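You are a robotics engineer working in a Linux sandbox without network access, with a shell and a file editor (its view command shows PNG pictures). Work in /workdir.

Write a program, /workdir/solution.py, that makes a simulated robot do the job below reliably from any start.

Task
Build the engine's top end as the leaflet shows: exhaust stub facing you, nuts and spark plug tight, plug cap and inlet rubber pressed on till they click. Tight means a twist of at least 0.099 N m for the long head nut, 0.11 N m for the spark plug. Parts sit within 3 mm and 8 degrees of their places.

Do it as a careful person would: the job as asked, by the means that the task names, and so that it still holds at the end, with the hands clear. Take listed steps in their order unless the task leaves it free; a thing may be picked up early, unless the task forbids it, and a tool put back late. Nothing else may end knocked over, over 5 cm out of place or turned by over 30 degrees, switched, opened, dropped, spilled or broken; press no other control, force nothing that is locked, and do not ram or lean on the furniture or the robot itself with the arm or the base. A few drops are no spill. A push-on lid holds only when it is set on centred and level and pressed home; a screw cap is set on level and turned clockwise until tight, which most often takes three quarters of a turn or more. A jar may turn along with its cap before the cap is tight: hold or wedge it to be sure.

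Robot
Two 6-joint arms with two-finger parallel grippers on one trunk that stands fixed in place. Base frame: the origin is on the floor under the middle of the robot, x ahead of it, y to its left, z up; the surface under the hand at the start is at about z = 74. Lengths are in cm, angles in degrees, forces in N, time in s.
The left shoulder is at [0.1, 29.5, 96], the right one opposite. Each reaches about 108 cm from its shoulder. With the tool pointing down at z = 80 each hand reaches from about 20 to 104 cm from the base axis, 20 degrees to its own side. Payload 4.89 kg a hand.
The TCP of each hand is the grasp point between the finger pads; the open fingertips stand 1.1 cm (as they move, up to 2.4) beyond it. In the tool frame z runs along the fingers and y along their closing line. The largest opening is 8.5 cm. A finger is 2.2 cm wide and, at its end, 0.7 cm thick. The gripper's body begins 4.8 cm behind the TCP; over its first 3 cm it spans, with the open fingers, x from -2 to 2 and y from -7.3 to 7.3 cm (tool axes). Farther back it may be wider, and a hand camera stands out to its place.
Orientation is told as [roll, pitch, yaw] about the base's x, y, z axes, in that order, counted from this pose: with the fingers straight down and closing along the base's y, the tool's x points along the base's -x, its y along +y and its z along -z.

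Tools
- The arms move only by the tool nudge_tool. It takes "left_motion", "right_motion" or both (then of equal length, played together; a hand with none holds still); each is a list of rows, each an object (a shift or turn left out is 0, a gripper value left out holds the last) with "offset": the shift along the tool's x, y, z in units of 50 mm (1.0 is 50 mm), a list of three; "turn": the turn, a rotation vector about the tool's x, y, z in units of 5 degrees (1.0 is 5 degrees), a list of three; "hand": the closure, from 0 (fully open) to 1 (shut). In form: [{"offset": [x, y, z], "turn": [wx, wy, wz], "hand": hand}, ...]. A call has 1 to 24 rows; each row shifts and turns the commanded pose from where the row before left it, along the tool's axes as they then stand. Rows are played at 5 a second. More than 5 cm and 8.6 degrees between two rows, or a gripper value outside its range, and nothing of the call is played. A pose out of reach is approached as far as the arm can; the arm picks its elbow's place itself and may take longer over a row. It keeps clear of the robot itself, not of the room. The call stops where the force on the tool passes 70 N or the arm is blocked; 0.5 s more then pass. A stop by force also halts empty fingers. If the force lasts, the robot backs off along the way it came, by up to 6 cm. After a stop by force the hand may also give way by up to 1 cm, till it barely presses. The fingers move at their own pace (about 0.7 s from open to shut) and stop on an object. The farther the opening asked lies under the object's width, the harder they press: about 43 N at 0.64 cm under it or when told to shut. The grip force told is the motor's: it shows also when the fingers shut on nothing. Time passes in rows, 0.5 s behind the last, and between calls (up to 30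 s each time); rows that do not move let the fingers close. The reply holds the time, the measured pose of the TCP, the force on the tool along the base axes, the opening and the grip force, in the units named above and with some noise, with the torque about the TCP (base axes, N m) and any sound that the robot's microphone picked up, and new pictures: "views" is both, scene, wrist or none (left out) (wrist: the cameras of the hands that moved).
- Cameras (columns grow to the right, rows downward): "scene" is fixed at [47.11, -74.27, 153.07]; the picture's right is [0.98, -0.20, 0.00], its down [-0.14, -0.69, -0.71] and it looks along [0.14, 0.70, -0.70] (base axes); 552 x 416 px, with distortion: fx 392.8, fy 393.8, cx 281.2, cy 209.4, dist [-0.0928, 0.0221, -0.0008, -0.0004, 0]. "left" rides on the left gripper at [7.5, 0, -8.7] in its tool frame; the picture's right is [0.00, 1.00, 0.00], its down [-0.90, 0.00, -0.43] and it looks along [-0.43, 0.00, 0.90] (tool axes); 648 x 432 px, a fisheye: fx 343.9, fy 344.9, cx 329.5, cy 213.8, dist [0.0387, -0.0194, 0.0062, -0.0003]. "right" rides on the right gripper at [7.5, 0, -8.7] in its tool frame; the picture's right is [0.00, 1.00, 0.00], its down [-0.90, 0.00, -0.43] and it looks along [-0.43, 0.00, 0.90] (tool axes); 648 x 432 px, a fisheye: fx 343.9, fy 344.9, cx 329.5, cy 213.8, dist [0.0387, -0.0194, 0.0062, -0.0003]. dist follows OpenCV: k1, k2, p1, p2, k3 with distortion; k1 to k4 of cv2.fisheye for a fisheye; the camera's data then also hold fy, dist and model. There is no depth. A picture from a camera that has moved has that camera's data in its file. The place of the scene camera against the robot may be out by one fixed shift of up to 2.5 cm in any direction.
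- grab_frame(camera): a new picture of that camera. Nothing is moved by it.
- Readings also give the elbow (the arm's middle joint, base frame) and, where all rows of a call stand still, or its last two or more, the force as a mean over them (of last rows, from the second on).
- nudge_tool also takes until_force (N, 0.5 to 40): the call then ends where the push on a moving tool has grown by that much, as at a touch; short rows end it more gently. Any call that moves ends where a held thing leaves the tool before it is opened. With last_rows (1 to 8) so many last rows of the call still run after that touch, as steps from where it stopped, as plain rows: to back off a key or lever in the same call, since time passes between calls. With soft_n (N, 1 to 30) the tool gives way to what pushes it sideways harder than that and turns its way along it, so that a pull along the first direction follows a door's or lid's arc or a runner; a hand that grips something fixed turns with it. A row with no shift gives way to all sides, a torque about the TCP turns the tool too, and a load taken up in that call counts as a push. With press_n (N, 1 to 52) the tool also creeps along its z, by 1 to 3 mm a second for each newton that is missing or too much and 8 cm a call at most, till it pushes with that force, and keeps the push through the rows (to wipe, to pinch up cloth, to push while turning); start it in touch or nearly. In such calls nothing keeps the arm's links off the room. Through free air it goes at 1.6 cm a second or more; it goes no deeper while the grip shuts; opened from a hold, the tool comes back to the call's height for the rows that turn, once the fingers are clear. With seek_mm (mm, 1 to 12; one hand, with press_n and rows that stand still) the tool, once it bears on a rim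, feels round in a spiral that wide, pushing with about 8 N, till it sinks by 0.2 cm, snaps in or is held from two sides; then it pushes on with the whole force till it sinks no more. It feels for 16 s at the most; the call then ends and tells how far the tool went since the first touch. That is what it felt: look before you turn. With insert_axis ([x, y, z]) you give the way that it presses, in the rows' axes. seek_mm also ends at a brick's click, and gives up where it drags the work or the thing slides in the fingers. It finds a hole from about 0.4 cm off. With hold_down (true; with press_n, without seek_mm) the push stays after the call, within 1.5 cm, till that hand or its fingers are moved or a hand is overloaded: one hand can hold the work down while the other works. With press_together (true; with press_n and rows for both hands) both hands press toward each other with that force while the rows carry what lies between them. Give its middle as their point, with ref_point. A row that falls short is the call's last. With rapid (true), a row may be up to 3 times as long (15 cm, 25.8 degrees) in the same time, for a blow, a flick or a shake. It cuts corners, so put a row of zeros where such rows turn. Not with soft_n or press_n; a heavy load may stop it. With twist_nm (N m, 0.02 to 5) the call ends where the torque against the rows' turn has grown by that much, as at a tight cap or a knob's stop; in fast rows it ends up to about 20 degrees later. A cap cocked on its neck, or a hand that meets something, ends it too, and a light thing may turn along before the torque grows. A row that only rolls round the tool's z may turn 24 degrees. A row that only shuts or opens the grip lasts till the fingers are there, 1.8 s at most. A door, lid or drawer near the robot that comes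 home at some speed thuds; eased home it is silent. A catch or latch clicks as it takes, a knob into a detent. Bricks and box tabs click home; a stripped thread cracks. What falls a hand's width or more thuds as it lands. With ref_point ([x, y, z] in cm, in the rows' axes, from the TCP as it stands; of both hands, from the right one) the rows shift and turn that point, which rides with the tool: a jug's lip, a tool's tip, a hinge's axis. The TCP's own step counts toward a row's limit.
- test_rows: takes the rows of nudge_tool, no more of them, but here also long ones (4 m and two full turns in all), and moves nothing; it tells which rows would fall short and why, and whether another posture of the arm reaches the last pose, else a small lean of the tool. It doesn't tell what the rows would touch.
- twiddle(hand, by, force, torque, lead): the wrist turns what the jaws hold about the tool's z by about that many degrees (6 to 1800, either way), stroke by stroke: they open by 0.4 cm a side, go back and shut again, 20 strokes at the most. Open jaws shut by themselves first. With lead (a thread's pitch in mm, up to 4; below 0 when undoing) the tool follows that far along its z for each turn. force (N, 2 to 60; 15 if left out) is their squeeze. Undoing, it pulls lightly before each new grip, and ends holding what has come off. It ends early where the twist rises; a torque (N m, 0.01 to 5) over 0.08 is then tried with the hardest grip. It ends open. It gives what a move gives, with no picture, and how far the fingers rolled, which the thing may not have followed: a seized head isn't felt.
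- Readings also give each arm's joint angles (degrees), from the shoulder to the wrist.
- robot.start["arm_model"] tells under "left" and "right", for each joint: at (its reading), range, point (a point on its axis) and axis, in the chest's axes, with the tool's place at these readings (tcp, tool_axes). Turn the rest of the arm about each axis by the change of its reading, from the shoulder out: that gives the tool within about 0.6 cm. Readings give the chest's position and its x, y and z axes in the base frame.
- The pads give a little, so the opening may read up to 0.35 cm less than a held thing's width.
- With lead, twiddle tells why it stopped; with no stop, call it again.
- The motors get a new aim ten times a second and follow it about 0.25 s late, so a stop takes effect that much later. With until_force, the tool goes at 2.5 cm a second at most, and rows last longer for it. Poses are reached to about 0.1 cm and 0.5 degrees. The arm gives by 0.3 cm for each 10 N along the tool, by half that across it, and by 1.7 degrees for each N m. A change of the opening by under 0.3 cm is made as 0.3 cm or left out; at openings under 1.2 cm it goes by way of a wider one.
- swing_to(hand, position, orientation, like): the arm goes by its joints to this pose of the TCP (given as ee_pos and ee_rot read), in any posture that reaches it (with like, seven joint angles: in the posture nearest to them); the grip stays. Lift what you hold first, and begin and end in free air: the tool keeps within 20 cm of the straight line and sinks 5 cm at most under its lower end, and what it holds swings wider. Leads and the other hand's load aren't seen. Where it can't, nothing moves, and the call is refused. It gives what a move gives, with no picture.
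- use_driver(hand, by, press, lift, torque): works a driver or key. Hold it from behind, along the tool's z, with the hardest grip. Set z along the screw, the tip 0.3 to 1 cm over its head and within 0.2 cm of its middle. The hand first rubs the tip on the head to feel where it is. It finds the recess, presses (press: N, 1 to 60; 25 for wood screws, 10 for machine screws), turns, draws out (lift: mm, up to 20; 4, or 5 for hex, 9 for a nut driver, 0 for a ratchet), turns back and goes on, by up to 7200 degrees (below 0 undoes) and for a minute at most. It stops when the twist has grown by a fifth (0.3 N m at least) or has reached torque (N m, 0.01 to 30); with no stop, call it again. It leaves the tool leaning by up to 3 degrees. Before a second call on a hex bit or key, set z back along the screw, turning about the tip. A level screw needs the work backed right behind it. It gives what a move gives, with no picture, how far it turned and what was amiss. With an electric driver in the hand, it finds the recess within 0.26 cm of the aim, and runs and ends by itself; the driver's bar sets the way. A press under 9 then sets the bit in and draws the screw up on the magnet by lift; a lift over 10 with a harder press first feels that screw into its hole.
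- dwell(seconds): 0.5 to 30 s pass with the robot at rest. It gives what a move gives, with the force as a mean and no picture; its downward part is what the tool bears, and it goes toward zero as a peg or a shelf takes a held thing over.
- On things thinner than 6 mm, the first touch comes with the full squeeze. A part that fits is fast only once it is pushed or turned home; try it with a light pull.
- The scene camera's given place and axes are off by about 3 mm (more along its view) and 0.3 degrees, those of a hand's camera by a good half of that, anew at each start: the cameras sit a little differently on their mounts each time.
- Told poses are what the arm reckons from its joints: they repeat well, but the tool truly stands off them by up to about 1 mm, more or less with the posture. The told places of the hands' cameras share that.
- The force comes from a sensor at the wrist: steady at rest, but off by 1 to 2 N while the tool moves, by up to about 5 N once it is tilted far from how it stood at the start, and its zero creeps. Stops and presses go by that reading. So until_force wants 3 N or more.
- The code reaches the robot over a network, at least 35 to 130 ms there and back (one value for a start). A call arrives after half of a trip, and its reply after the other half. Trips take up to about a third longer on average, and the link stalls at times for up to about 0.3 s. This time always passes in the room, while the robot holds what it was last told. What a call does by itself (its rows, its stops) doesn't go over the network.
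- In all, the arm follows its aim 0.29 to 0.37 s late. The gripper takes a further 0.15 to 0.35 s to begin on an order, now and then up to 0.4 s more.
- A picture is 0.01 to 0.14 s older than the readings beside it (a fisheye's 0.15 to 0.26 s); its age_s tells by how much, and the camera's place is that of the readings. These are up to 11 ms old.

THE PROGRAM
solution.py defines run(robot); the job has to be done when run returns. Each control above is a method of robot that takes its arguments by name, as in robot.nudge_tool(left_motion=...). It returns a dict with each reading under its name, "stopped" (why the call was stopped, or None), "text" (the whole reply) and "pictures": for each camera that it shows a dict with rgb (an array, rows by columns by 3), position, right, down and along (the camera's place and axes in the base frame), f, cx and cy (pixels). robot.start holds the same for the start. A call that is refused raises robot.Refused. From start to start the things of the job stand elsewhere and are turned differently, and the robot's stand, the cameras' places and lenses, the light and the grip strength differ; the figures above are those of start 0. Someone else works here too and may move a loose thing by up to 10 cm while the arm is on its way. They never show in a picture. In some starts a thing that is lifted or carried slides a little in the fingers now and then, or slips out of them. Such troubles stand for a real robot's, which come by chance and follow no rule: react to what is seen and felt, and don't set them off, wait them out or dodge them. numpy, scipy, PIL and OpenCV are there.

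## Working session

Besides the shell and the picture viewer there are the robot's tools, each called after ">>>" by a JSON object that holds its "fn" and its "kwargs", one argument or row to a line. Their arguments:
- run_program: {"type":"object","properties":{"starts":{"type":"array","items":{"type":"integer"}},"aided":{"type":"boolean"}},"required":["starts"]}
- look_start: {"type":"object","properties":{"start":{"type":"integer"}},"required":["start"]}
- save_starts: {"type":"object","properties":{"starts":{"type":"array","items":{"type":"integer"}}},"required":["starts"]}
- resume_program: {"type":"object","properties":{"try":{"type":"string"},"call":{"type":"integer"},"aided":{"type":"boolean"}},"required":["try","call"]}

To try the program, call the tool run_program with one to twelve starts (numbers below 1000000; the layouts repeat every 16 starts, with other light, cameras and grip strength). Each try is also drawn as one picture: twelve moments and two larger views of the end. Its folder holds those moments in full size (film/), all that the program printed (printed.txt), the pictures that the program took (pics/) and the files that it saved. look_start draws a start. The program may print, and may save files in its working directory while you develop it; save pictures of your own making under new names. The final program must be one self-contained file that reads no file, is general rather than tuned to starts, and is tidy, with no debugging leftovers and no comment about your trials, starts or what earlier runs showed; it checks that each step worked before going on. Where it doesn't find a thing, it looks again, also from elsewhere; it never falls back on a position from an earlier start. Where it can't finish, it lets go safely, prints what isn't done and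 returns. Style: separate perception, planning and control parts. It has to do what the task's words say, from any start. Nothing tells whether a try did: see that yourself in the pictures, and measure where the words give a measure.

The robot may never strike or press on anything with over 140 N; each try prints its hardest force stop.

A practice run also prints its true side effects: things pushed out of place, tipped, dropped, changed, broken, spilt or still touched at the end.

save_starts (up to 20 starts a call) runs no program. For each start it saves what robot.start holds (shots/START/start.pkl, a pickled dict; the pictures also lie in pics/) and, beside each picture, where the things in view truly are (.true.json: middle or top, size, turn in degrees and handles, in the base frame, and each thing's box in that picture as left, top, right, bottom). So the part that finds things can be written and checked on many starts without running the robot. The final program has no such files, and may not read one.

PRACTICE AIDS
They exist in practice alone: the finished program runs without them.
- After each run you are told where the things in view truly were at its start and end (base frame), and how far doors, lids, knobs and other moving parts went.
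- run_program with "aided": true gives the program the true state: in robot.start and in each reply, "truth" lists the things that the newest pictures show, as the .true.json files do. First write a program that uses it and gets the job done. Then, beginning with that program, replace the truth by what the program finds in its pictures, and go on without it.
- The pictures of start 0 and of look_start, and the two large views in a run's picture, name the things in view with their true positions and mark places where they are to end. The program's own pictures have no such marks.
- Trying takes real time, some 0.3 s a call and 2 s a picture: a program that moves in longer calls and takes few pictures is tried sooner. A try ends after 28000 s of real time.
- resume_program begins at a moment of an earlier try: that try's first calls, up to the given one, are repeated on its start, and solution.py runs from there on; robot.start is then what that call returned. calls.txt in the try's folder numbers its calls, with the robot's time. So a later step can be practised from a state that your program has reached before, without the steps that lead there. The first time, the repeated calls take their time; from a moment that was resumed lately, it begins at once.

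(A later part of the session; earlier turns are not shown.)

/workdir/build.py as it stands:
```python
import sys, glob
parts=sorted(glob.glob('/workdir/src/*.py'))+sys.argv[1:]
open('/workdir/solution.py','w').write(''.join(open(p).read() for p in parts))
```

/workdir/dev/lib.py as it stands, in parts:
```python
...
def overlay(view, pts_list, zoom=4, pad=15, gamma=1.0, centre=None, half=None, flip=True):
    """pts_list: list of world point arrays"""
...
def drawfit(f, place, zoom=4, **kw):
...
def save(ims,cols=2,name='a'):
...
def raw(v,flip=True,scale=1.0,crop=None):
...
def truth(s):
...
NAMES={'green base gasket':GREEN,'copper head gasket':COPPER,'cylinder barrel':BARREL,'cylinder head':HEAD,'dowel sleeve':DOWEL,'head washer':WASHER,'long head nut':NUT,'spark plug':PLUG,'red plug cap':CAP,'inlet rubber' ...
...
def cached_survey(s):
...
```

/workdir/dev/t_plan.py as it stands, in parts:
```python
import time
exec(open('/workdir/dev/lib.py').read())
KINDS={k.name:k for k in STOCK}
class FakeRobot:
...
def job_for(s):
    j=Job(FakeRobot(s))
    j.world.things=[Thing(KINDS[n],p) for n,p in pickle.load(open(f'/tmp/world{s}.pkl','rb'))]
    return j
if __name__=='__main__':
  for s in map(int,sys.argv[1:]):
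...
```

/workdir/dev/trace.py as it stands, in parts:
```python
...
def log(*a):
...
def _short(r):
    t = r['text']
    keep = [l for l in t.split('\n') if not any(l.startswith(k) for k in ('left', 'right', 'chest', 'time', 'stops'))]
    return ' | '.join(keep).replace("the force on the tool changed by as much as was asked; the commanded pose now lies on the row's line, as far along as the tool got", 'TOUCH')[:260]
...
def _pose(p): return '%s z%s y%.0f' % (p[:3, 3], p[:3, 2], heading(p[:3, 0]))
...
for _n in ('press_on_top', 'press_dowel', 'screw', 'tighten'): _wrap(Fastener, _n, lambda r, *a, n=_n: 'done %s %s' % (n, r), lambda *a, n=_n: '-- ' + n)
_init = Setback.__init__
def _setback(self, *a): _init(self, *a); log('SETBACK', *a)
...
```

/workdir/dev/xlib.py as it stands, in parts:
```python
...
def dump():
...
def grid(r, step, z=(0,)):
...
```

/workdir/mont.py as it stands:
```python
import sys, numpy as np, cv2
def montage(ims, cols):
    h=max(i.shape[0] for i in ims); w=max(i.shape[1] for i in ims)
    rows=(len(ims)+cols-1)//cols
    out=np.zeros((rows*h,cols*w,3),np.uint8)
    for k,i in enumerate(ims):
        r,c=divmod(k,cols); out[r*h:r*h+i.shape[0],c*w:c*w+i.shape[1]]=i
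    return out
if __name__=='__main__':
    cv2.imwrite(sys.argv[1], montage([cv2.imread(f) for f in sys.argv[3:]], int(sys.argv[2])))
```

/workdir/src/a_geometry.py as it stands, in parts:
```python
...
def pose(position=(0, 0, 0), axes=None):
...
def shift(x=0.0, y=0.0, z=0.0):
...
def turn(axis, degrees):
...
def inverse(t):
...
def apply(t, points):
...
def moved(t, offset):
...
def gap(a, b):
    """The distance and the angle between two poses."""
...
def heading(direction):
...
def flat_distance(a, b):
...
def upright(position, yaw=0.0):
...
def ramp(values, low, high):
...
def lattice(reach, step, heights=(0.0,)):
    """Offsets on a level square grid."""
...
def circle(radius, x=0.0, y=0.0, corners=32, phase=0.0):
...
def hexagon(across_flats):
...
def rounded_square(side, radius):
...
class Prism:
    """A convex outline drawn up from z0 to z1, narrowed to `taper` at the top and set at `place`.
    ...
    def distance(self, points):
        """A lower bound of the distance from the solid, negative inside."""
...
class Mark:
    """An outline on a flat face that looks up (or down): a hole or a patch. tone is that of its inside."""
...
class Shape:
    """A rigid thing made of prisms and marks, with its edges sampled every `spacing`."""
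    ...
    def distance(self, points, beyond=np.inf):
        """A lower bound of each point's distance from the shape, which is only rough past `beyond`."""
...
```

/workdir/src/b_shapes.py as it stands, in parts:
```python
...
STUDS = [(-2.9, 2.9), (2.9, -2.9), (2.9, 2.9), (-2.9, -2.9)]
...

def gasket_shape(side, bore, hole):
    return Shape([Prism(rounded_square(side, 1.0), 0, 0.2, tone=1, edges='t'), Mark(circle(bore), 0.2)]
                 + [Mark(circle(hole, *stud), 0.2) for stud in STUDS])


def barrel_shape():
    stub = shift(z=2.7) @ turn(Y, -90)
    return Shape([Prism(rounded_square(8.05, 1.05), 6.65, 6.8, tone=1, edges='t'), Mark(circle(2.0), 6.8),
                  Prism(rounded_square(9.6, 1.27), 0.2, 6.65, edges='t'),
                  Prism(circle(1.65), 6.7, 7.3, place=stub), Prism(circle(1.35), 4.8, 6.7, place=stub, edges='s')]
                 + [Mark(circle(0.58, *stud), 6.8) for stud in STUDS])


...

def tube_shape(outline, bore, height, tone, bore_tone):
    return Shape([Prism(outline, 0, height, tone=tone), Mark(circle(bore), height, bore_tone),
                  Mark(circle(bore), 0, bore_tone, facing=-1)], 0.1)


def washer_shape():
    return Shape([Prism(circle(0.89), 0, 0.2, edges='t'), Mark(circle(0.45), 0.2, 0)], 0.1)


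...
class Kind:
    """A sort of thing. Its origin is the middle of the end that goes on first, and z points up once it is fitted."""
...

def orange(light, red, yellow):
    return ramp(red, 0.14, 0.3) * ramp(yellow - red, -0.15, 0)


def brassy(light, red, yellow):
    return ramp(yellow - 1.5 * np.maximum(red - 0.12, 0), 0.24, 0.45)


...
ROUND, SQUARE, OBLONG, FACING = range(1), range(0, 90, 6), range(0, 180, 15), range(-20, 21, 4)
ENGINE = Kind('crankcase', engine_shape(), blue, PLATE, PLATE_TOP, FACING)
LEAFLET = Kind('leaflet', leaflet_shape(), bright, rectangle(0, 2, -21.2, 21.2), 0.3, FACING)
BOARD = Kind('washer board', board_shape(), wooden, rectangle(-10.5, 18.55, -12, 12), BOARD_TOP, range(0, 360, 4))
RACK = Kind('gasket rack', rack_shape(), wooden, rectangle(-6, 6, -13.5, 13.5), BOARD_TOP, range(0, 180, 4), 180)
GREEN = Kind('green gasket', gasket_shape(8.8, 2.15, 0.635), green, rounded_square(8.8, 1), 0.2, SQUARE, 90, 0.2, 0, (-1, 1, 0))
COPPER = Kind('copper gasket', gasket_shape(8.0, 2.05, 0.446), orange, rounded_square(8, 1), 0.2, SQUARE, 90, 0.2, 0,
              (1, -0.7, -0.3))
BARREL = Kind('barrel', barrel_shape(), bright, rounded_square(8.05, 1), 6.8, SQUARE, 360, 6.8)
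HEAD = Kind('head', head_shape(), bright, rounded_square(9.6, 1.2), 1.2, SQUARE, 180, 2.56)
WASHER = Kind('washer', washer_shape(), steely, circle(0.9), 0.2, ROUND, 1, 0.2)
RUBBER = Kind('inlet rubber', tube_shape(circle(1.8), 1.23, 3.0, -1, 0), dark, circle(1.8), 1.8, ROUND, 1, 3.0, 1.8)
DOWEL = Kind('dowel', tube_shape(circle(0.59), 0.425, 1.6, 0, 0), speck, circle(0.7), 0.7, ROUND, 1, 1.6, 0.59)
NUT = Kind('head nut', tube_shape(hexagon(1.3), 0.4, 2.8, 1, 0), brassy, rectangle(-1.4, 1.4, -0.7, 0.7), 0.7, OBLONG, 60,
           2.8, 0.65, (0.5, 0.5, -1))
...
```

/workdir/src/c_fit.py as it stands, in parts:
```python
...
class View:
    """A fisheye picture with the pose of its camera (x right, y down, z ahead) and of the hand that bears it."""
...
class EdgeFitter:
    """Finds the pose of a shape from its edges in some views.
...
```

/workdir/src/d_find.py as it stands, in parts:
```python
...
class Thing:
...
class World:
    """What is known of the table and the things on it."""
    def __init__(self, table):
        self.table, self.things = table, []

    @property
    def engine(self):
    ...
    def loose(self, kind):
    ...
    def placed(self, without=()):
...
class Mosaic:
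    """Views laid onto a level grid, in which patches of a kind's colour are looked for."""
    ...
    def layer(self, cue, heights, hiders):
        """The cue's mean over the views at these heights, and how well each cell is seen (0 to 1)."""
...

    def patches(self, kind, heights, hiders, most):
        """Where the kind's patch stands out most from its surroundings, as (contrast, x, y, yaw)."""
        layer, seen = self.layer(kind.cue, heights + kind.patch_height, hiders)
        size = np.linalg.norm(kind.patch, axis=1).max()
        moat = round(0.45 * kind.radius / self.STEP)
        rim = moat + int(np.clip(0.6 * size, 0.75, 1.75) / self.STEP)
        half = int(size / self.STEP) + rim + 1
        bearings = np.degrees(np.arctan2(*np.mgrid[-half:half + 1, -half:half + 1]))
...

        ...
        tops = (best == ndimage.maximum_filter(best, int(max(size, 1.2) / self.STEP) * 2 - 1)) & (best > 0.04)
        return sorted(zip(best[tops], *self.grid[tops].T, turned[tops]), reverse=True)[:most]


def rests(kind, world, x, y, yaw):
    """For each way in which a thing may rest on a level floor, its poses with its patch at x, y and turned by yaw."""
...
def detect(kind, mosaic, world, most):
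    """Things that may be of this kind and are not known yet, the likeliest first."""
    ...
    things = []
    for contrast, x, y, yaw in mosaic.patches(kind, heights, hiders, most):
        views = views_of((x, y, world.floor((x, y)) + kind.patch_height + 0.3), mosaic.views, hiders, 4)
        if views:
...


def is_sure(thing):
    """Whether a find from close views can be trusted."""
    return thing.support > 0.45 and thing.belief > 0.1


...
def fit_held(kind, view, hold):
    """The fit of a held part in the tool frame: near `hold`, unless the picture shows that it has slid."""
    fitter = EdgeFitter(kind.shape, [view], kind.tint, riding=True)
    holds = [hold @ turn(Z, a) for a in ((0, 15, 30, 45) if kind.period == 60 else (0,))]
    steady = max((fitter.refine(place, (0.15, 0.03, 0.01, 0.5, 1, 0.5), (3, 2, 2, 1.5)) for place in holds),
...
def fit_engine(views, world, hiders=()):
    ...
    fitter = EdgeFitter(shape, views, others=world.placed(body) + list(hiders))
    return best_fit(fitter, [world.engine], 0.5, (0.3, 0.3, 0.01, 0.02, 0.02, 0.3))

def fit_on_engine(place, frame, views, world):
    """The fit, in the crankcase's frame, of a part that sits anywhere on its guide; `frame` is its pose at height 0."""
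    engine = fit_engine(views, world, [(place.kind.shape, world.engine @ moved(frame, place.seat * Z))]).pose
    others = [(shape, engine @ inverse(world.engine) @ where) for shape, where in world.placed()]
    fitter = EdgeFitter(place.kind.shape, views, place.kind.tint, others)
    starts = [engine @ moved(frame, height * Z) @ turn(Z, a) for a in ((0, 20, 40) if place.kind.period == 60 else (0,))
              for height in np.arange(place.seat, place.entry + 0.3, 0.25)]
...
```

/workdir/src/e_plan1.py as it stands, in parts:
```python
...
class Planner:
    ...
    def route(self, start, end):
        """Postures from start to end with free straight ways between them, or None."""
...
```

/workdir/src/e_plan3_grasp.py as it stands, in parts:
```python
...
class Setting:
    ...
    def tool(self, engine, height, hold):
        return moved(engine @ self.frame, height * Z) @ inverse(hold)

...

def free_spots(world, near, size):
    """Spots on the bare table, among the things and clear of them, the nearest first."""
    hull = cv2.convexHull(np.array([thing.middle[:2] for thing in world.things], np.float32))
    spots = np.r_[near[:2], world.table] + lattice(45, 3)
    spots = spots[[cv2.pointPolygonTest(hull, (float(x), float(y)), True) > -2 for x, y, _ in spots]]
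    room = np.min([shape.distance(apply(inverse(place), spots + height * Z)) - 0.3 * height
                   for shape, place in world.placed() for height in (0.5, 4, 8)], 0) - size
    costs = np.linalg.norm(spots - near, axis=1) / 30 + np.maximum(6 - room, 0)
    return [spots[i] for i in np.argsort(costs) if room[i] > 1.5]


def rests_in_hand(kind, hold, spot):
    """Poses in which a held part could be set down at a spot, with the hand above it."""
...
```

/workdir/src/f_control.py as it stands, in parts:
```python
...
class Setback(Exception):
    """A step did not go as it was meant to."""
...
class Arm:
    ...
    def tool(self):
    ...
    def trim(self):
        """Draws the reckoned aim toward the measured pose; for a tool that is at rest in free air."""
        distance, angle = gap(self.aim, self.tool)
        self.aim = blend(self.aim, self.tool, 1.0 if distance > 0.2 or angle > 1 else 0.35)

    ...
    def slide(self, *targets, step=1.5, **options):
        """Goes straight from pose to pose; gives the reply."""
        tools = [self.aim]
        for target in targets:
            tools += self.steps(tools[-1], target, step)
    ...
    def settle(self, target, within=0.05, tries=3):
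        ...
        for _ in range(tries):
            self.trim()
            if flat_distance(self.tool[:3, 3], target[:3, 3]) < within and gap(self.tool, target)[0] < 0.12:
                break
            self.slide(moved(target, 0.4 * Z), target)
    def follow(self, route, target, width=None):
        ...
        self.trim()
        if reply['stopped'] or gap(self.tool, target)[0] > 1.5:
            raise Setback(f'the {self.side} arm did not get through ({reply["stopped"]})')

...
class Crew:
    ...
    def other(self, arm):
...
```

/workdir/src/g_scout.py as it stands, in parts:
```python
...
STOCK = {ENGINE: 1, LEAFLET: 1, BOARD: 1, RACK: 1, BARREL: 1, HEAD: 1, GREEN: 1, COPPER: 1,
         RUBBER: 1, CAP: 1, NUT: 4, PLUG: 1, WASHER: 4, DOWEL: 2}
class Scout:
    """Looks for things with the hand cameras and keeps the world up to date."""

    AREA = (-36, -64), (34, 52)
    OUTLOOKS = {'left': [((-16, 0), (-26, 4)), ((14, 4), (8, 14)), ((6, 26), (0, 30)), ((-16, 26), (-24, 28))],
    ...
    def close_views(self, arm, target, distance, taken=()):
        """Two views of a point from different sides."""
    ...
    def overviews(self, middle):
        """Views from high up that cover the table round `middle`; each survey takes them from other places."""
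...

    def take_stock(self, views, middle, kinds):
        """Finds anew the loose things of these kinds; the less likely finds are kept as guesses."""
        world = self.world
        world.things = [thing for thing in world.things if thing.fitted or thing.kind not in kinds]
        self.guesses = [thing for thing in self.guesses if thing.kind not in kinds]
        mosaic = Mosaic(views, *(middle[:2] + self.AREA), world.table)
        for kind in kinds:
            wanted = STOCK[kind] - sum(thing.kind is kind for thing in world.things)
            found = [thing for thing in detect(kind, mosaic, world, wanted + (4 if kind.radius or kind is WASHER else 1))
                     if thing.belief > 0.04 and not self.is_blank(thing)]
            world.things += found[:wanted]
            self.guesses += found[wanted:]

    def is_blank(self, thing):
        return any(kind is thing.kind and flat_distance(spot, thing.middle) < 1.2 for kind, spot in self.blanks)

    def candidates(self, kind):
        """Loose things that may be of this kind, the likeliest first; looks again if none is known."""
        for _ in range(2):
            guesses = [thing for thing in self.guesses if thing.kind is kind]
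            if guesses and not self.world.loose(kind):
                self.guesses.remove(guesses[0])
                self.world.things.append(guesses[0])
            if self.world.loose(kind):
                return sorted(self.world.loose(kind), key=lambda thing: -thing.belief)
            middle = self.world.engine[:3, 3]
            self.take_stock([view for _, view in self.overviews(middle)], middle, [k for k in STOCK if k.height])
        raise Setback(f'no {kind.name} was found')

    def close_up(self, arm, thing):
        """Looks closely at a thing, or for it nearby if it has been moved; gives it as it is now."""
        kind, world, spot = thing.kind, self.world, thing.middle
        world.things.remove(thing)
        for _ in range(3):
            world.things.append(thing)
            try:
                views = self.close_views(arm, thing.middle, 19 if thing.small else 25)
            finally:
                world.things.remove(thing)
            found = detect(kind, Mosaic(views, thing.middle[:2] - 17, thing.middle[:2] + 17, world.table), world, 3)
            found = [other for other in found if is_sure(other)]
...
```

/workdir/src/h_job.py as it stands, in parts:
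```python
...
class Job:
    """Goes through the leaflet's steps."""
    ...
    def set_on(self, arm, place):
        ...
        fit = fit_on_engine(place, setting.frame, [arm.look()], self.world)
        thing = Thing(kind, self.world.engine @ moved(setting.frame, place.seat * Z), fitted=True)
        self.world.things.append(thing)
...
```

```bash
cd /workdir && grep -n -B7 'did not get through' runs/018_start0/log.txt | cut -c1-330 | grep -v detect | head -40; sed -n '95,97p;112,115p;200,203p' runs/018_start0/calls.txt | cut -c1-400; grep -A14 'fit_on\|lowered \[ 0.17' runs/018_start0/log.txt | head -0; grep '   \. ' runs/018_start0/log.txt | awk '$1>=43 && $1<=95' | cut -c1-190
```

```text
70-  92  209.3    . r 8 {'press_n': 15} [66.24  6.12 91.02] w 1.12 g 42.2 F [-4.  -3.7 15.3] Tz 0.18 
71-  93  211.7    . r 8 {'press_n': 40} [66.26  6.18 90.57] w 1.12 g 43.1 F [-6.3 -7.5 39.9] Tz 0.16 
72-  94  214.2    . r 2  [66.26  6.18 90.57] w 2.52 g 0.0 F [-1.4 -1.  -0.3] Tz 0.15 
73-  95  216.2 done press_dowel None
74-  95  216.2 ==== dowel (2.9, -2.9)
75-  95  216.2 plan right cost 1.16 lean 24 open 2.5 direct True
76-  96  225.4    . r 21  [ 47.14 -14.72  78.69] w 8.53 g 0.1 F [ 2.3 -1.8 -0.6] Tz -0.19 
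77:  96  225.4 SETBACK the right arm did not get through (None)
--
82- 103  244.3 SETBACK the dowel is not where it seemed to be
83- 103  244.3 plan right cost 0.85 lean 30 open 2.5 direct True
84- 105  259.3    . r 15  [41.81 42.67 80.44] w 8.53 g 0.1 F [ 4.9 -0.2 -1.6] Tz 0.3 
85- 108  263.9    . r 11  [36.22 45.04 83.57] w 8.53 g 0.0 F [ 0.2  0.  -0.2] Tz 0.03 
87- 111  270.4    . r 16  [31.12 57.53 80.15] w 8.53 g 0.1 F [ 2.1  0.  -1.4] Tz 0.18 
88- 114  274.3    . r 21  [30.48 58.33 82.63] w 8.53 g 0.0 F [ 0.1 -0.3 -1.1] Tz -0.01 
89: 114  274.3 SETBACK the right arm did not get through (None)
--
143- 196  480.9    . r 2  [72.61  0.01 90.94] w 1.19 g 42.4 F [ 2.1 -1.4 -0.9] Tz 0.04 
144- 197  483.3    . r 8 {'press_n': 15} [72.64 -0.   90.81] w 1.19 g 42.9 F [-0.9 -1.9 15.4] Tz 0.0 
145- 198  485.8    . r 8 {'press_n': 40} [72.65  0.01 90.56] w 1.19 g 43.5 F [-3.  -3.  39.7] Tz 0.05 
146- 199  488.3    . r 2  [72.65  0.01 90.56] w 2.56 g 0.1 F [ 2.8  0.5 -0.5] Tz 0.09 
147- 200  490.1 done press_dowel None
148- 200  490.1 ==== green gasket (0.0, 0.0)
149- 200  490.1 plan left cost 0.97 lean 0 open 3.6 direct True
150: 202  498.0 SETBACK the right arm did not get through (None)
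95 216.2 s nudge_tool
96 225.4 s nudge_tool
97 233.9 s nudge_tool
112 271.5 s dwell
113 271.6 s grab_frame
114 274.3 s nudge_tool
115 283.4 s nudge_tool
200 490.1 s nudge_tool
201 496.8 s nudge_tool
202 498.0 s nudge_tool
203 502.8 s nudge_tool
  52  125.7    . r 8 {'until_force': 4} [69.17 -6.63 90.82] w 3.6 g 20.2 F [ 0.6 -0.6  1.5] Tz 0.01 stopped in row 7 (right hand): TOUCH
  53  127.0    . r 5 {'until_force': 4} [69.16 -6.63 90.82] w 3.6 g 20.6 F [ 0.7 -0.7  1.4] Tz 0.01 stopped in row 3 (right hand): TOUCH
  54  132.8    . r 4 {'press_n': 8, 'seek_mm': 3} [69.4  -6.74 89.55] w 3.6 g 20.7 F [ 0.5 -0.1  0.9] Tz 0.0 the right tool went since the first touch: [0.25, -0.1, -1.24] | heard: snap | st
  55  134.4    . r 2  [69.4  -6.74 89.56] w 4.46 g 0.1 F [ 0.4 -0.4  0. ] Tz 0.01 
  59  144.6    . r 14  [ 79.38 -24.92  84.75] w 8.53 g 0.0 F [ 0.5 -0.8  0.6] Tz 0.02 
  62  151.1    . r 19  [ 80.5  -25.91  84.64] w 8.53 g 0.1 F [ 1.2 -0.2 -0.6] Tz -0.01 
  65  158.5    . r 13  [ 79.01 -26.65  83.65] w 2.56 g 0.0 F [ 2.9 -0.4 -0.4] Tz -0.09 
  69  163.5    . r 7 {'until_force': 5} [ 79.   -26.67  77.83] w 2.56 g 0.0 F [ 2.7 -0.4 -0.6] Tz -0.08 
  70  165.4    . r 2  [ 79.   -26.67  77.83] w 1.15 g 42.8 F [ 2.5 -0.1 -0.6] Tz -0.06 
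  80  183.5    . r 8 {'until_force': 4} [65.85  6.28 99.86] w 1.15 g 42.4 F [-1.8  0.   0.9] Tz 0.1 
  81  188.5    . r 21 {'until_force': 6} [65.85  6.32 91.58] w 1.15 g 43.0 F [-1.4 -1.6  0.4] Tz 0.19 
  82  190.1    . r 2  [65.84  6.32 91.58] w 2.05 g 0.0 F [-1.7 -1.7  0.3] Tz 0.19 
  86  200.2    . r 5  [64.62  6.93 96.47] w 2.56 g 0.0 F [-1.9 -1.1  0.4] Tz 0.14 
  90  205.2    . r 7 {'until_force': 5} [66.24  6.11 91.06] w 2.56 g 0.0 F [-1.8 -1.   0.7] Tz 0.16 
  91  206.9    . r 2  [66.24  6.11 91.06] w 1.12 g 42.4 F [-1.5 -1.1  0.4] Tz 0.16 
  92  209.3    . r 8 {'press_n': 15} [66.24  6.12 91.02] w 1.12 g 42.2 F [-4.  -3.7 15.3] Tz 0.18 
  93  211.7    . r 8 {'press_n': 40} [66.26  6.18 90.57] w 1.12 g 43.1 F [-6.3 -7.5 39.9] Tz 0.16 
  94  214.2    . r 2  [66.26  6.18 90.57] w 2.52 g 0.0 F [-1.4 -1.  -0.3] Tz 0.15 
```

```bash
cd /workdir && cat >> dev/lib.py <<'EOF'
KINDS={k.name:k for k in STOCK}
def runviews(run, want=None):
    """views of a traced run, numbered from 1"""
    out={}; n=0
    with open(glob.glob(f'/workdir/runs/{run}*')[0]+'/views.pkl','rb') as f:
        while True:
            try: d=pickle.load(f)
            except (EOFError,pickle.UnpicklingError): break
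            n+=1
            if want is not None and n not in want:
                if n>max(want): break
                continue
            v=View(dict(d,rgb=cv2.imdecode(d['jpg'],1)),d['camera'],d['tool'],d['width']); v.n=n; v.side=d['side']
            v.world=World(74.0); v.world.things=[Thing(KINDS[k],p,fitted=f_) for k,p,f_ in d.get('world',[])]
            v.load=(KINDS[d['load'][0]],d['load'][1]) if 'load' in d else None
            out[n]=v
    return out
EOF
cat > dev/show.py <<'EOF'
exec(open('/workdir/dev/lib.py').read())
ns=list(map(int,sys.argv[2].split(','))); V=runviews(sys.argv[1],set(ns)); sc=float(sys.argv[3]) if len(sys.argv)>3 else 0.75
crop=tuple(map(int,sys.argv[4].split(','))) if len(sys.argv)>4 else None
ims=[]
for n in ns:
    im=raw(V[n],scale=sc,crop=crop); cv2.putText(im,str(n),(4,16),0,0.55,(0,0,255),2); ims.append(im)
save(ims,min(len(ims),max(1,1500//ims[0].shape[1])))
EOF
python3 dev/show.py 018 70,71,14,15,47,24 0.7
```

```text
(no output)
```

View /workdir/v/a.png

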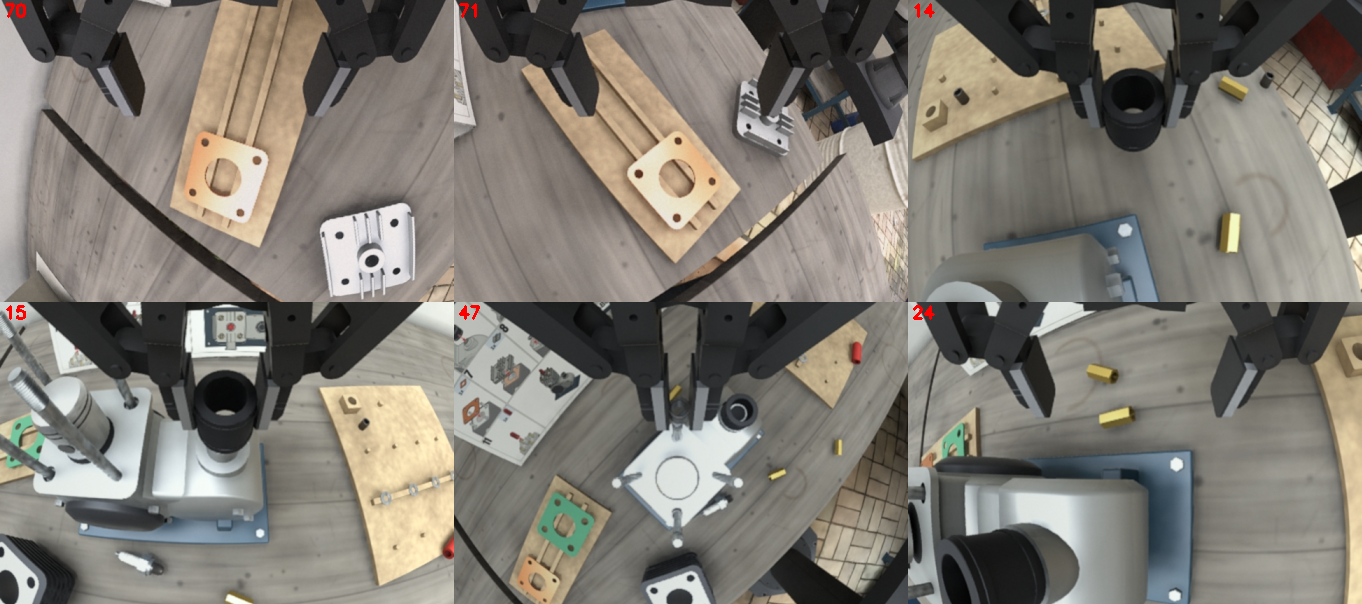

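```bash
cd /workdir && cat > dev/t_table.py <<'EOF'
exec(open('/workdir/dev/lib.py').read())
ims=[]
for s in (16,5,14,27,10,3):
    views,e=cached_survey(s); m=e.pose[:3,3] if hasattr(e,'pose') else e[:3,3]
    M=Mosaic(views,m[:2]+(-42,-70),m[:2]+(40,60),74.0)
    L=[M.layer(f,74.0,[])[0] for f in (lambda l,r,y:l,lambda l,r,y:l*l,lambda l,r,y:r,lambda l,r,y:y)]
    grey=M.layer(lambda l,r,y:(abs(l)<.35)&(abs(r)<.06)&(abs(y)<.08),74.0,[])[0]
    rgb=np.dstack([L[0]-L[3]*2/3,L[0]-L[2]/2+L[3]/3,L[0]+L[2]/2+L[3]/3])
    im=np.hstack([np.clip(np.exp(rgb)*120,0,255).astype(np.uint8),np.dstack([np.clip(grey*255,0,255).astype(np.uint8)]*3)])
    ims.append(cv2.resize(np.ascontiguousarray(im[::-1,::-1]),None,fx=.7,fy=.7,interpolation=cv2.INTER_AREA))
save(ims,2)
EOF
OMP_NUM_THREADS=1 python3 dev/t_table.py
```

```text
(no output)
```

View /workdir/v/a.png

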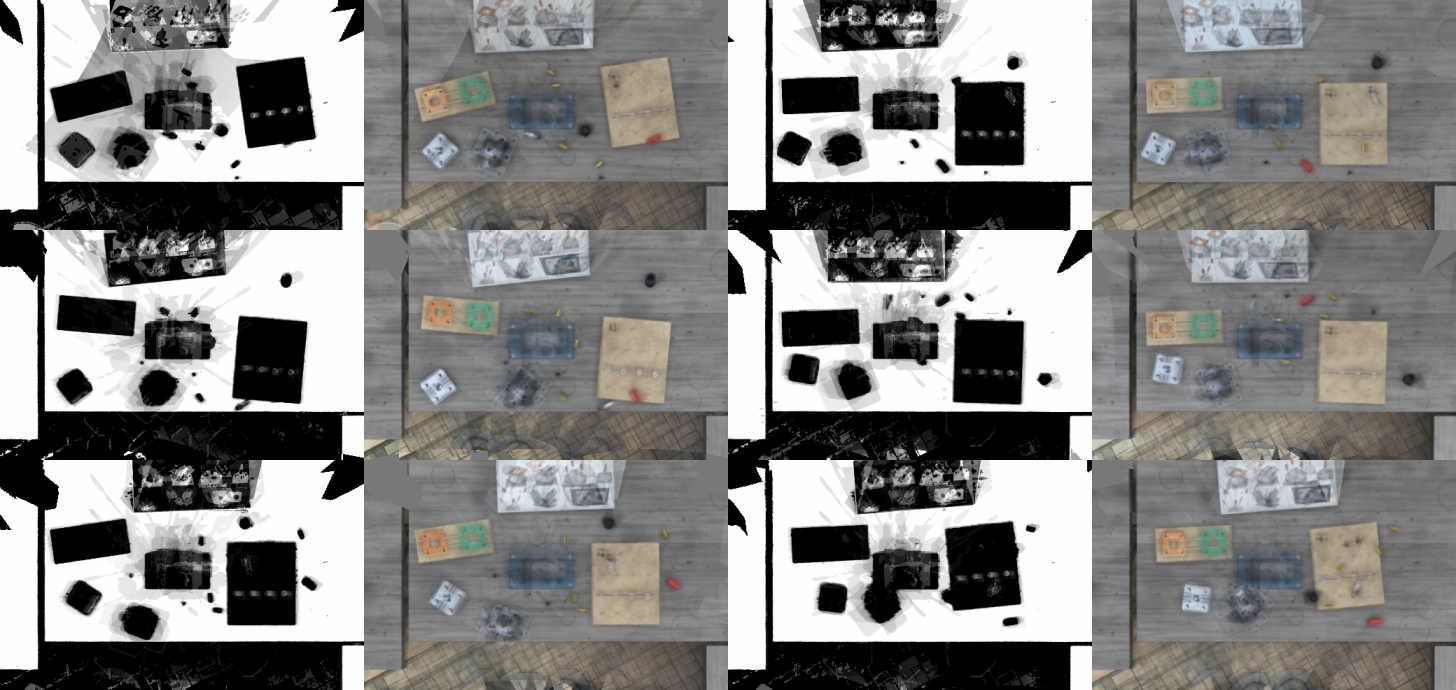

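```bash
cd /workdir && cat > dev/t_rub.py <<'EOF'
exec(open('/workdir/dev/lib.py').read())
V=runviews('018',{11,12,13,14,15,16})
ims=[]
t=[t for t in V[13].world.things if t.kind is RUBBER][0]
for n in (11,12,13):
    f=EdgeFitter(RUBBER.shape,[V[n]],RUBBER.tint); ims+=drawfit(f,t.pose,4,gamma=0.5)
f=EdgeFitter(RUBBER.shape,[V[14]],RUBBER.tint,riding=True); ims+=drawfit(f,V[14].load[1],3,gamma=0.5)
ims+=[overlay(V[14],[],3,centre=apply(V[14].tool@V[14].load[1],(0,0,1.5)),half=70,gamma=.5)]
save(ims,5)
EOF
OMP_NUM_THREADS=1 python3 dev/t_rub.py
```

```text
(no output)
```

View /workdir/v/a.png

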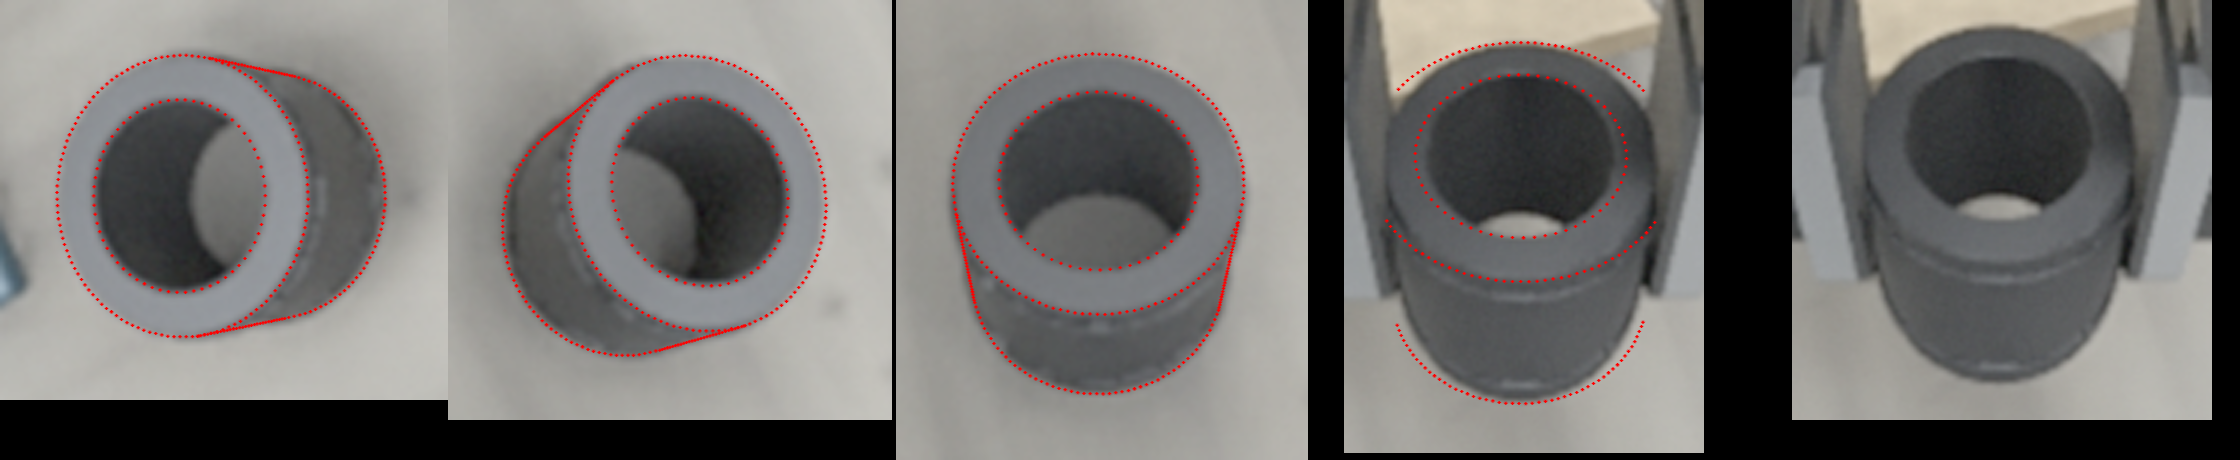

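```bash
cd /workdir && cat > dev/ed.py <<'EOF'
def sub(path, old, new, count=1):
    path='/workdir/src/'+path if '/' not in path else path
    s=open(path).read()
    assert old in s, (path, old[:80])
    open(path,'w').write(s.replace(old,new,count))
def between(path, start, end, new):
    path='/workdir/src/'+path if '/' not in path else path
    s=open(path).read(); a=s.index(start); b=s.index(end,a+1) if end else len(s)
    open(path,'w').write(s[:a]+new+s[b:])
EOF
cat > bak.sh <<'EOF'
#!/bin/bash
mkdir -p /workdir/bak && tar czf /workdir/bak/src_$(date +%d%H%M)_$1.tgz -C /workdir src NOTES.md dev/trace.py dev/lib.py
EOF
chmod +x bak.sh; ./bak.sh first; python3 - <<'EOF'
exec(open('/workdir/dev/ed.py').read())
between('b_shapes.py','def gasket_shape','def barrel_shape','''def gasket_shape(side, bore, hole, tone):
    return Shape([Prism(rounded_square(side, 1.0), 0, 0.2, tone=tone, edges='t'), Mark(circle(bore), 0.2, -tone)]
                 + [Mark(circle(hole, *stud), 0.2) for stud in STUDS])


''')
sub('b_shapes.py',"gasket_shape(8.8, 2.15, 0.635)","gasket_shape(8.8, 2.15, 0.635, 1)")
sub('b_shapes.py','''gasket_shape(8.0, 2.05, 0.446), orange, rounded_square(8, 1), 0.2, SQUARE, 90, 0.2, 0,
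              (1, -0.7, -0.3))''','''gasket_shape(8.0, 2.05, 0.446, 0), coppery, rounded_square(8, 1), 0.2, SQUARE, 90, 0.2)''')
between('b_shapes.py','def orange','def brassy','''def coppery(light, red, yellow):
    orange = ramp(red, 0.14, 0.3) * ramp(yellow - red, -0.15, 0)
    return np.maximum(orange, ramp(light - yellow, 0.1, 0.5) * ramp(red, -0.03, 0.01))


def greyish(light, red, yellow):
    return (np.abs(light) < 0.4) & (np.abs(red) < 0.06) & (np.abs(yellow) < 0.08)


''')
between('b_shapes.py','def tube_shape','def washer_shape','''def tube_shape(outline, bore, height, tone, squash=(1, 1)):
    inner = circle(bore) * squash
    return Shape([Prism(outline * squash, 0, height, tone=tone), Mark(inner, height, 0), Mark(inner, 0, 0, facing=-1)], 0.1)


''')
sub('b_shapes.py',"tube_shape(circle(1.8), 1.23, 3.0, -1, 0)","tube_shape(circle(1.8), 1.23, 3.0, -1)")
sub('b_shapes.py',"tube_shape(circle(0.59), 0.425, 1.6, 0, 0)","tube_shape(circle(0.59), 0.425, 1.6, 0)")
sub('b_shapes.py',"tube_shape(hexagon(1.3), 0.4, 2.8, 1, 0)","tube_shape(hexagon(1.3), 0.4, 2.8, 1)")
sub('b_shapes.py',"DOWEL = Kind(","SQUEEZED_RUBBER = tube_shape(circle(1.8), 1.23, 3.0, -1, (1, 0.89))\nDOWEL = Kind(")

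sub('d_find.py','''        self.table, self.things = table, []
''','''        self.table, self.outline, self.things = table, None, []

    def inland(self, spot):
        """How far a spot lies within the table's outline."""
        return np.inf if self.outline is None else cv2.pointPolygonTest(self.outline, (float(spot[0]), float(spot[1])), True)
''')
sub('d_find.py','''    def patches(self, kind, heights, hiders, most):''','''    def table_outline(self, table):
        """The convex outline of the largest plain area."""
        plain = ndimage.binary_opening(self.layer(greyish, table, [])[0] > 0.55, np.ones((9, 9)))
        labels, count = ndimage.label(plain)
        if count:
            return cv2.convexHull(self.grid[labels == 1 + np.argmax(np.bincount(labels.flat)[1:])].astype(np.float32))
        return None

    def patches(self, kind, heights, hiders):''')
sub('d_find.py',"reverse=True)[:most]\n\n\ndef rests","reverse=True)\n\n\ndef rests")
sub('d_find.py','''    for contrast, x, y, yaw in mosaic.patches(kind, heights, hiders, most):
''','''    patches = [patch for patch in mosaic.patches(kind, heights, hiders) if kind is LEAFLET or world.inland(patch[1:3]) > 0]
    for contrast, x, y, yaw in patches[:most]:
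''')
sub('d_find.py',"    return thing.support > 0.45 and thing.belief > 0.1\n","    return thing.support > 0.45 and (thing.belief > 0.1 or not thing.small)\n")
sub('d_find.py','''    fitter = EdgeFitter(kind.shape, [view], kind.tint, riding=True)
    holds =''','''    fitter = EdgeFitter(SQUEEZED_RUBBER if kind is RUBBER else kind.shape, [view], kind.tint, riding=True)
    if kind is RUBBER:
        hold = hold @ turn(Z, heading(hold[1]) - 90)
    holds =''')
sub('d_find.py',"(0.3, 0.3, 0.01, 0.02, 0.02, 0.3))","(0.3, 0.3, 0.01, 0.03, 0.03, 0.3))")
sub('d_find.py',"engine @ moved(frame, height * Z) @ turn","engine @ shift(z=height) @ frame @ turn")
sub('d_find.py',"world.engine @ moved(frame, place.seat * Z)","world.engine @ shift(z=place.seat) @ frame")
sub('h_job.py',"self.world.engine @ moved(setting.frame, place.seat * Z)","self.world.engine @ shift(z=place.seat) @ setting.frame")
sub('e_plan3_grasp.py',"return moved(engine @ self.frame, height * Z) @ inverse(hold)","return engine @ shift(z=height) @ self.frame @ inverse(hold)")
between('e_plan3_grasp.py','def free_spots','def rests_in_hand','''def free_spots(world, near, size):
    """Spots on the bare table, clear of its edge and of the things on it, the nearest first."""
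    spots = np.r_[near[:2], world.table] + lattice(45, 3)
    room = np.min([shape.distance(apply(inverse(place), spots + height * Z)) - 0.3 * height
                   for shape, place in world.placed() for height in (0.5, 4, 8)]
                  + [[world.inland(spot) - 2 for spot in spots]], 0) - size
    costs = np.linalg.norm(spots - near, axis=1) / 30 + np.maximum(6 - room, 0)
    return [spots[i] for i in np.argsort(costs) if room[i] > 1.5]


''')
sub('f_control.py',"1.0 if distance > 0.2 or angle > 1 else 0.35","1.0 if distance > 0.2 or angle > 0.5 else 0.35")
sub('f_control.py','''        tools = [self.aim]
        for start, end in zip(route, route[1:]):''','''        self.trim()
        tools = [self.aim]
        for start, end in zip(route, route[1:]):''')
sub('f_control.py','''        if reply['stopped'] or gap(self.tool, target)[0] > 1.5:
            raise''','''        if not reply['stopped'] and 0.4 < gap(self.tool, target)[0] < 2:
            reply = self.slide(target)
        if reply['stopped'] or gap(self.tool, target)[0] > 1:
            raise''')
between('g_scout.py','    def take_stock',None,'''    def take_stock(self, views, middle, kinds):
        """Finds anew the loose things of these kinds; the less likely finds are kept as guesses."""
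        world = self.world
        world.things = [thing for thing in world.things if thing.fitted or thing.kind not in kinds]
        self.guesses = [thing for thing in self.guesses if thing.kind not in kinds]
        mosaic = Mosaic(views, *(middle[:2] + self.AREA), world.table)
        world.outline = mosaic.table_outline(world.table)
        for kind in kinds:
            wanted = STOCK[kind] - sum(thing.kind is kind for thing in world.things)
            found = detect(kind, mosaic, world, wanted + (4 if kind.radius or kind is WASHER else 1)) if wanted > 0 else []
            for thing in found:
                thing.contrast *= 0.4 ** sum(other is kind and flat_distance(spot, thing.middle) < 1.2 for other, spot in self.blanks)
                if not kind.height:
                    thing.pose = upright((*thing.pose[:2, 3], world.table), heading(thing.pose[:3, 0]))
            found = sorted((thing for thing in found if thing.belief > 0.04), key=lambda thing: -thing.belief)
            world.things += found[:wanted]
            self.guesses += found[wanted:]

    def candidates(self, kind):
        """Loose things that may be of this kind, the likeliest first; looks again if none is known."""
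        guesses = [thing for thing in self.guesses if thing.kind is kind and thing.belief > 0.1]
        if guesses and not self.world.loose(kind):
            self.guesses.remove(guesses[0])
            self.world.things.append(guesses[0])
        if not self.world.loose(kind):
            middle = self.world.engine[:3, 3]
            self.take_stock([view for _, view in self.overviews(middle)], middle, [kind for kind in STOCK if kind.height])
        if not self.world.loose(kind):
            raise Setback(f'no {kind.name} was found')
        return sorted(self.world.loose(kind), key=lambda thing: -thing.belief)

    def close_up(self, arm, thing):
        """Looks closely at a thing, or for it nearby if it has been moved; gives it as it is now."""
        world, views = self.world, []
        for _ in range(4):
            views += self.close_views(arm, thing.middle, (19 if thing.small else 25) + 3 * len(views), views)
            world.things.remove(thing)
            mosaic = Mosaic(views, thing.middle[:2] - 17, thing.middle[:2] + 17, world.table)
            found = min(filter(is_sure, detect(thing.kind, mosaic, world, 3)), default=None,
                        key=lambda other: flat_distance(other.middle, thing.middle) - 30 * other.belief)
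            if not found and len(views) > 2:
                self.blanks.append((thing.kind, thing.middle))
                break
            world.things.append(found or thing)
            if found and flat_distance(found.middle, thing.middle) < 2.5:
                return found
            if found:
                thing, views = found, []
        raise Setback(f'the {thing.kind.name} is not where it seemed to be')
''')
sub('/workdir/dev/trace.py',"if not any(l.startswith(k) for k in ('left', 'right', 'chest', 'time', 'stops'))]","if not any(l.startswith(k) for k in ('left_', 'right_', 'left joints', 'right joints', 'chest', 'time', 'stops'))]")
sub('/workdir/dev/trace.py',"_init = Setback","""_follow = Arm.follow
def follow(self, route, target, width=None):
    try: _follow(self, route, target, width)
    except Setback: log('   route', np.array(route).round(0).tolist(), 'target', _pose(target), 'at', _pose(self.tool), self.joints); raise
Arm.follow = follow
_init = Setback""")
EOF
cat > dev/t_cop.py <<'EOF'
exec(open('/workdir/dev/lib.py').read())
V=runviews('018',{14,15,70,71})
for n in (14,15):
    r=fit_held(RUBBER,V[n],V[14].load[1]); print('rubber',r.support,r.pose[:3,3]-V[14].load[1][:3,3])
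w=V[70].world; t=w.loose(COPPER)[0]; w.things.remove(t)
print([(x.middle,x.contrast,x.support) for x in detect(COPPER,Mosaic([V[70],V[71]],t.middle[:2]-17,t.middle[:2]+17,74.),w,3)])
for s in (16,5,14,1,10,12,18,20,23,25,27,3,6,8):
    views,e=cached_survey(s); m=e.pose[:3,3] if hasattr(e,'pose') else e[:3,3]
    w=World(74.); w.things=[Thing(KINDS[n],p) for n,p in pickle.load(open(f'/tmp/world{s}.pkl','rb')) if KINDS[n] in (ENGINE,LEAFLET,BOARD,RACK,BARREL,HEAD,GREEN)]
    M=Mosaic(views,*(m[:2]+Scout.AREA),74.); w.outline=M.table_outline(74.)
    T=[t['centre'] for t in truth(s) if 'copper' in t['name']]
    print(s,w.outline.min(0)[0]-m[:2],w.outline.max(0)[0]-m[:2],'area %.0f'%cv2.contourArea(w.outline),['%s c%.2f s%.2f'%((x.middle-(T[0] if T else 0)).round(1),x.contrast,x.support) for x in detect(COPPER,M,w,2)])
EOF
OMP_NUM_THREADS=1 python3 dev/t_cop.py
```

```text
rubber 0.8341708542713567 [-0.014 -0.004  0.004]
rubber 0.8291457286432161 [-0.019  0.     0.003]
[(array([73.117, 36.882, 75.763]), np.float32(0.09010743), 0.9855072463768116)]
16 [-25. -64.] [33.75 43.75] area 5445 ['[-0.1  0.  -0. ] c0.32 s0.95']
5 [-25. -64.] [33.75 43.75] area 6330 ['[-0.1 -0.  -0. ] c0.31 s0.81']
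14 [-25. -64.] [33.75 44.  ] area 6326 ['[ 0. -0. -0.] c0.59 s0.96', '[ -7.5 -78.9  -0. ] c0.09 s0.18']
1 [-25. -64.] [33.75 43.75] area 6330 ['[-0.  -0.1 -0. ] c0.51 s0.88', '[-24.6 -59.4  -0.8] c0.09 s0.17']
10 [-25. -64.] [33.75 43.75] area 6276 ['[-0.  0. -0.] c0.62 s0.89', '[-24.8 -65.2   0. ] c0.05 s0.15']
12 [-25. -64.] [33.75 44.  ] area 6313 ['[-0.  -0.1  0. ] c0.42 s0.89']
18 [-25. -64.] [33.75 43.75] area 6328 ['[-0.  -0.1 -0. ] c0.59 s0.92']
20 [-25. -64.] [33.75 43.75] area 5618 ['[-0.1 -0.1 -0. ] c0.50 s0.85']
23 [-25. -64.] [33.75 44.  ] area 6338 ['[ 0.  -0.1 -0. ] c0.47 s0.94', '[-17.6 -68.4  -0.8] c0.04 s0.12']
25 [-25. -64.] [33.75 43.75] area 5460 ['[ 0.1 -0.  -0. ] c0.59 s0.88']
27 [-25. -64.] [33.75 44.  ] area 6312 ['[ 0.1 -0.1  0. ] c0.36 s0.91', '[-11.  -74.9  -0.8] c0.06 s0.17']
3 [-25. -64.] [33.75 43.75] area 6329 ['[ 0. -0. -0.] c0.49 s0.95', '[-18.6 -61.1  -0. ] c0.05 s0.16']
6 [-25. -64.] [33.75 43.75] area 5187 ['[-0.   0.1 -0. ] c0.29 s0.91', '[-17.3 -65.7  -0.8] c0.05 s0.11']
8 [-25. -64.] [33.75 43.75] area 6328 ['[ 0.  -0.2 -0. ] c0.54 s0.88']
```

```bash
cd /workdir && python3 - <<'EOF'
exec(open('/workdir/dev/ed.py').read())
sub('d_find.py','''        """The convex outline of the largest plain area."""''','''        """The rectangle round the largest plain area."""''')
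sub('d_find.py','''            return cv2.convexHull(self.grid[labels == 1 + np.argmax(np.bincount(labels.flat)[1:])].astype(np.float32))''','''            cells = self.grid[labels == 1 + np.argmax(np.bincount(labels.flat)[1:])]
            return cv2.boxPoints(cv2.minAreaRect(cells.astype(np.float32)))''')
sub('g_scout.py',"(-36, -64), (34, 52)","(-34, -68), (34, 52)")
sub('/workdir/dev/t_plan.py',"    j.world.things=[Thing(KINDS[n],p) for n,p in pickle.load(open(f'/tmp/world{s}.pkl','rb'))]","    th,j.world.outline=pickle.load(open(f'/workdir/dev/world{s}.pkl','rb')); j.world.things=[Thing(KINDS[n],p) for n,p in th]")
EOF
cat > dev/t_world.py <<'EOF'
src=open('/workdir/dev/t_plan.py').read(); exec(src[:src.index("if __name__")])
for s in map(int,sys.argv[1:]):
    views,e=cached_survey(s); m=e.pose[:3,3] if hasattr(e,'pose') else e[:3,3]
    j=Job(FakeRobot(s)); j.scout.take_stock(views,m,STOCK); w=j.world
    pickle.dump(([(t.kind.name,t.pose) for t in w.things],w.outline),open(f'/workdir/dev/world{s}.pkl','wb'))
    T=truth(s); bad=[]
    for t in w.things:
        ts=[x for x in T if NAMES.get(x['name']) is t.kind]
        if t.kind.radius or t.kind is WASHER:
            d=min([flat_distance(x['centre'],t.middle) for x in ts] or [-1])
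            if d>0.6 or d<0: bad.append('%s %s b%.2f d%.1f(n%d)'%(t.kind.name,t.middle.round(0),t.belief,d,len(ts)))
    print(s,len(w.things),w.outline.min(0).round(),bad,'guesses',['%s %.2f'%(t.kind.name[:5],t.belief) for t in j.scout.guesses if t.belief>.1],flush=True)
EOF
export OMP_NUM_THREADS=1; (python3 dev/t_world.py 16 5 14 1 10 12 18 > /tmp/w1.txt 2>&1 &) ; python3 dev/t_world.py 20 23 25 27 3 6 8 > /tmp/w2.txt 2>&1; sleep 20; cat /tmp/w1.txt /tmp/w2.txt | cut -c1-330
```

```text
16 21 [ 44. -65.] ['inlet rubber [ 63. -16.  75.] b0.51 d-1.0(n0)'] guesses ['washe 0.11', 'spark 0.17', 'dowel 0.22']
5 21 [ 59. -65.] ['inlet rubber [101. -39.  76.] b0.59 d-1.0(n0)'] guesses ['washe 0.48', 'dowel 0.25', 'dowel 0.16']
14 21 [ 39. -75.] ['inlet rubber [ 86. -49.  75.] b0.56 d-1.0(n0)'] guesses ['washe 0.11', 'gaske 0.12', 'dowel 0.24']
1 21 [ 55. -65.] ['head nut [86.  4. 75.] b0.30 d22.2(n3)'] guesses ['washe 0.46', 'gaske 0.13', 'dowel 0.19', 'dowel 0.19']
10 21 [ 49. -65.] ['inlet rubber [ 91. -25.  75.] b0.53 d-1.0(n0)'] guesses ['washe 0.51', 'gaske 0.12', 'dowel 0.10']
12 21 [ 50. -65.] ['inlet rubber [ 59. -28.  76.] b0.58 d-1.0(n0)'] guesses ['washe 0.17', 'gaske 0.13', 'dowel 0.14']
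18 21 [ 50. -65.] ['inlet rubber [ 80. -50.  76.] b0.40 d-1.0(n0)'] guesses ['washe 0.16', 'gaske 0.11', 'dowel 0.20', 'dowel 0.11']
20 21 [ 49. -65.] ['inlet rubber [ 94. -19.  76.] b0.46 d-1.0(n0)'] guesses ['washe 0.49', 'gaske 0.11', 'spark 0.14', 'dowel 0.20', 'dowel 0.12', 'dowel 0.12']
23 21 [ 50. -65.] ['inlet rubber [ 87. -47.  76.] b0.44 d-1.0(n0)'] guesses ['washe 0.16']
25 21 [ 49. -65.] ['inlet rubber [ 89. -22.  75.] b0.50 d-1.0(n0)'] guesses ['washe 0.45', 'gaske 0.12', 'dowel 0.19']
27 21 [ 49. -65.] ['head nut [82. -4. 75.] b0.18 d15.6(n3)'] guesses ['washe 0.47', 'gaske 0.13', 'dowel 0.13']
3 21 [ 50. -65.] ['inlet rubber [ 65. -16.  76.] b0.48 d-1.0(n0)'] guesses ['washe 0.14', 'gaske 0.13', 'dowel 0.19', 'dowel 0.13', 'dowel 0.12', 'dowel 0.11']
6 21 [ 44. -65.] ['inlet rubber [ 72. -32.  76.] b0.61 d-1.0(n0)'] guesses ['washe 0.42', 'spark 0.15', 'dowel 0.14']
8 21 [ 49. -65.] ['inlet rubber [ 71. -22.  76.] b0.64 d-1.0(n0)'] guesses ['washe 0.46', 'gaske 0.15', 'dowel 0.15']
```

```bash
cd /workdir && export OMP_NUM_THREADS=1; (nohup python3 dev/t_plan.py 5 1 14 10 12 18 20 23 25 27 3 6 8 > /tmp/p1.txt 2>&1 &) ; python3 build.py dev/trace.py && python3 -m py_compile solution.py
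```

```text
(no output)
```

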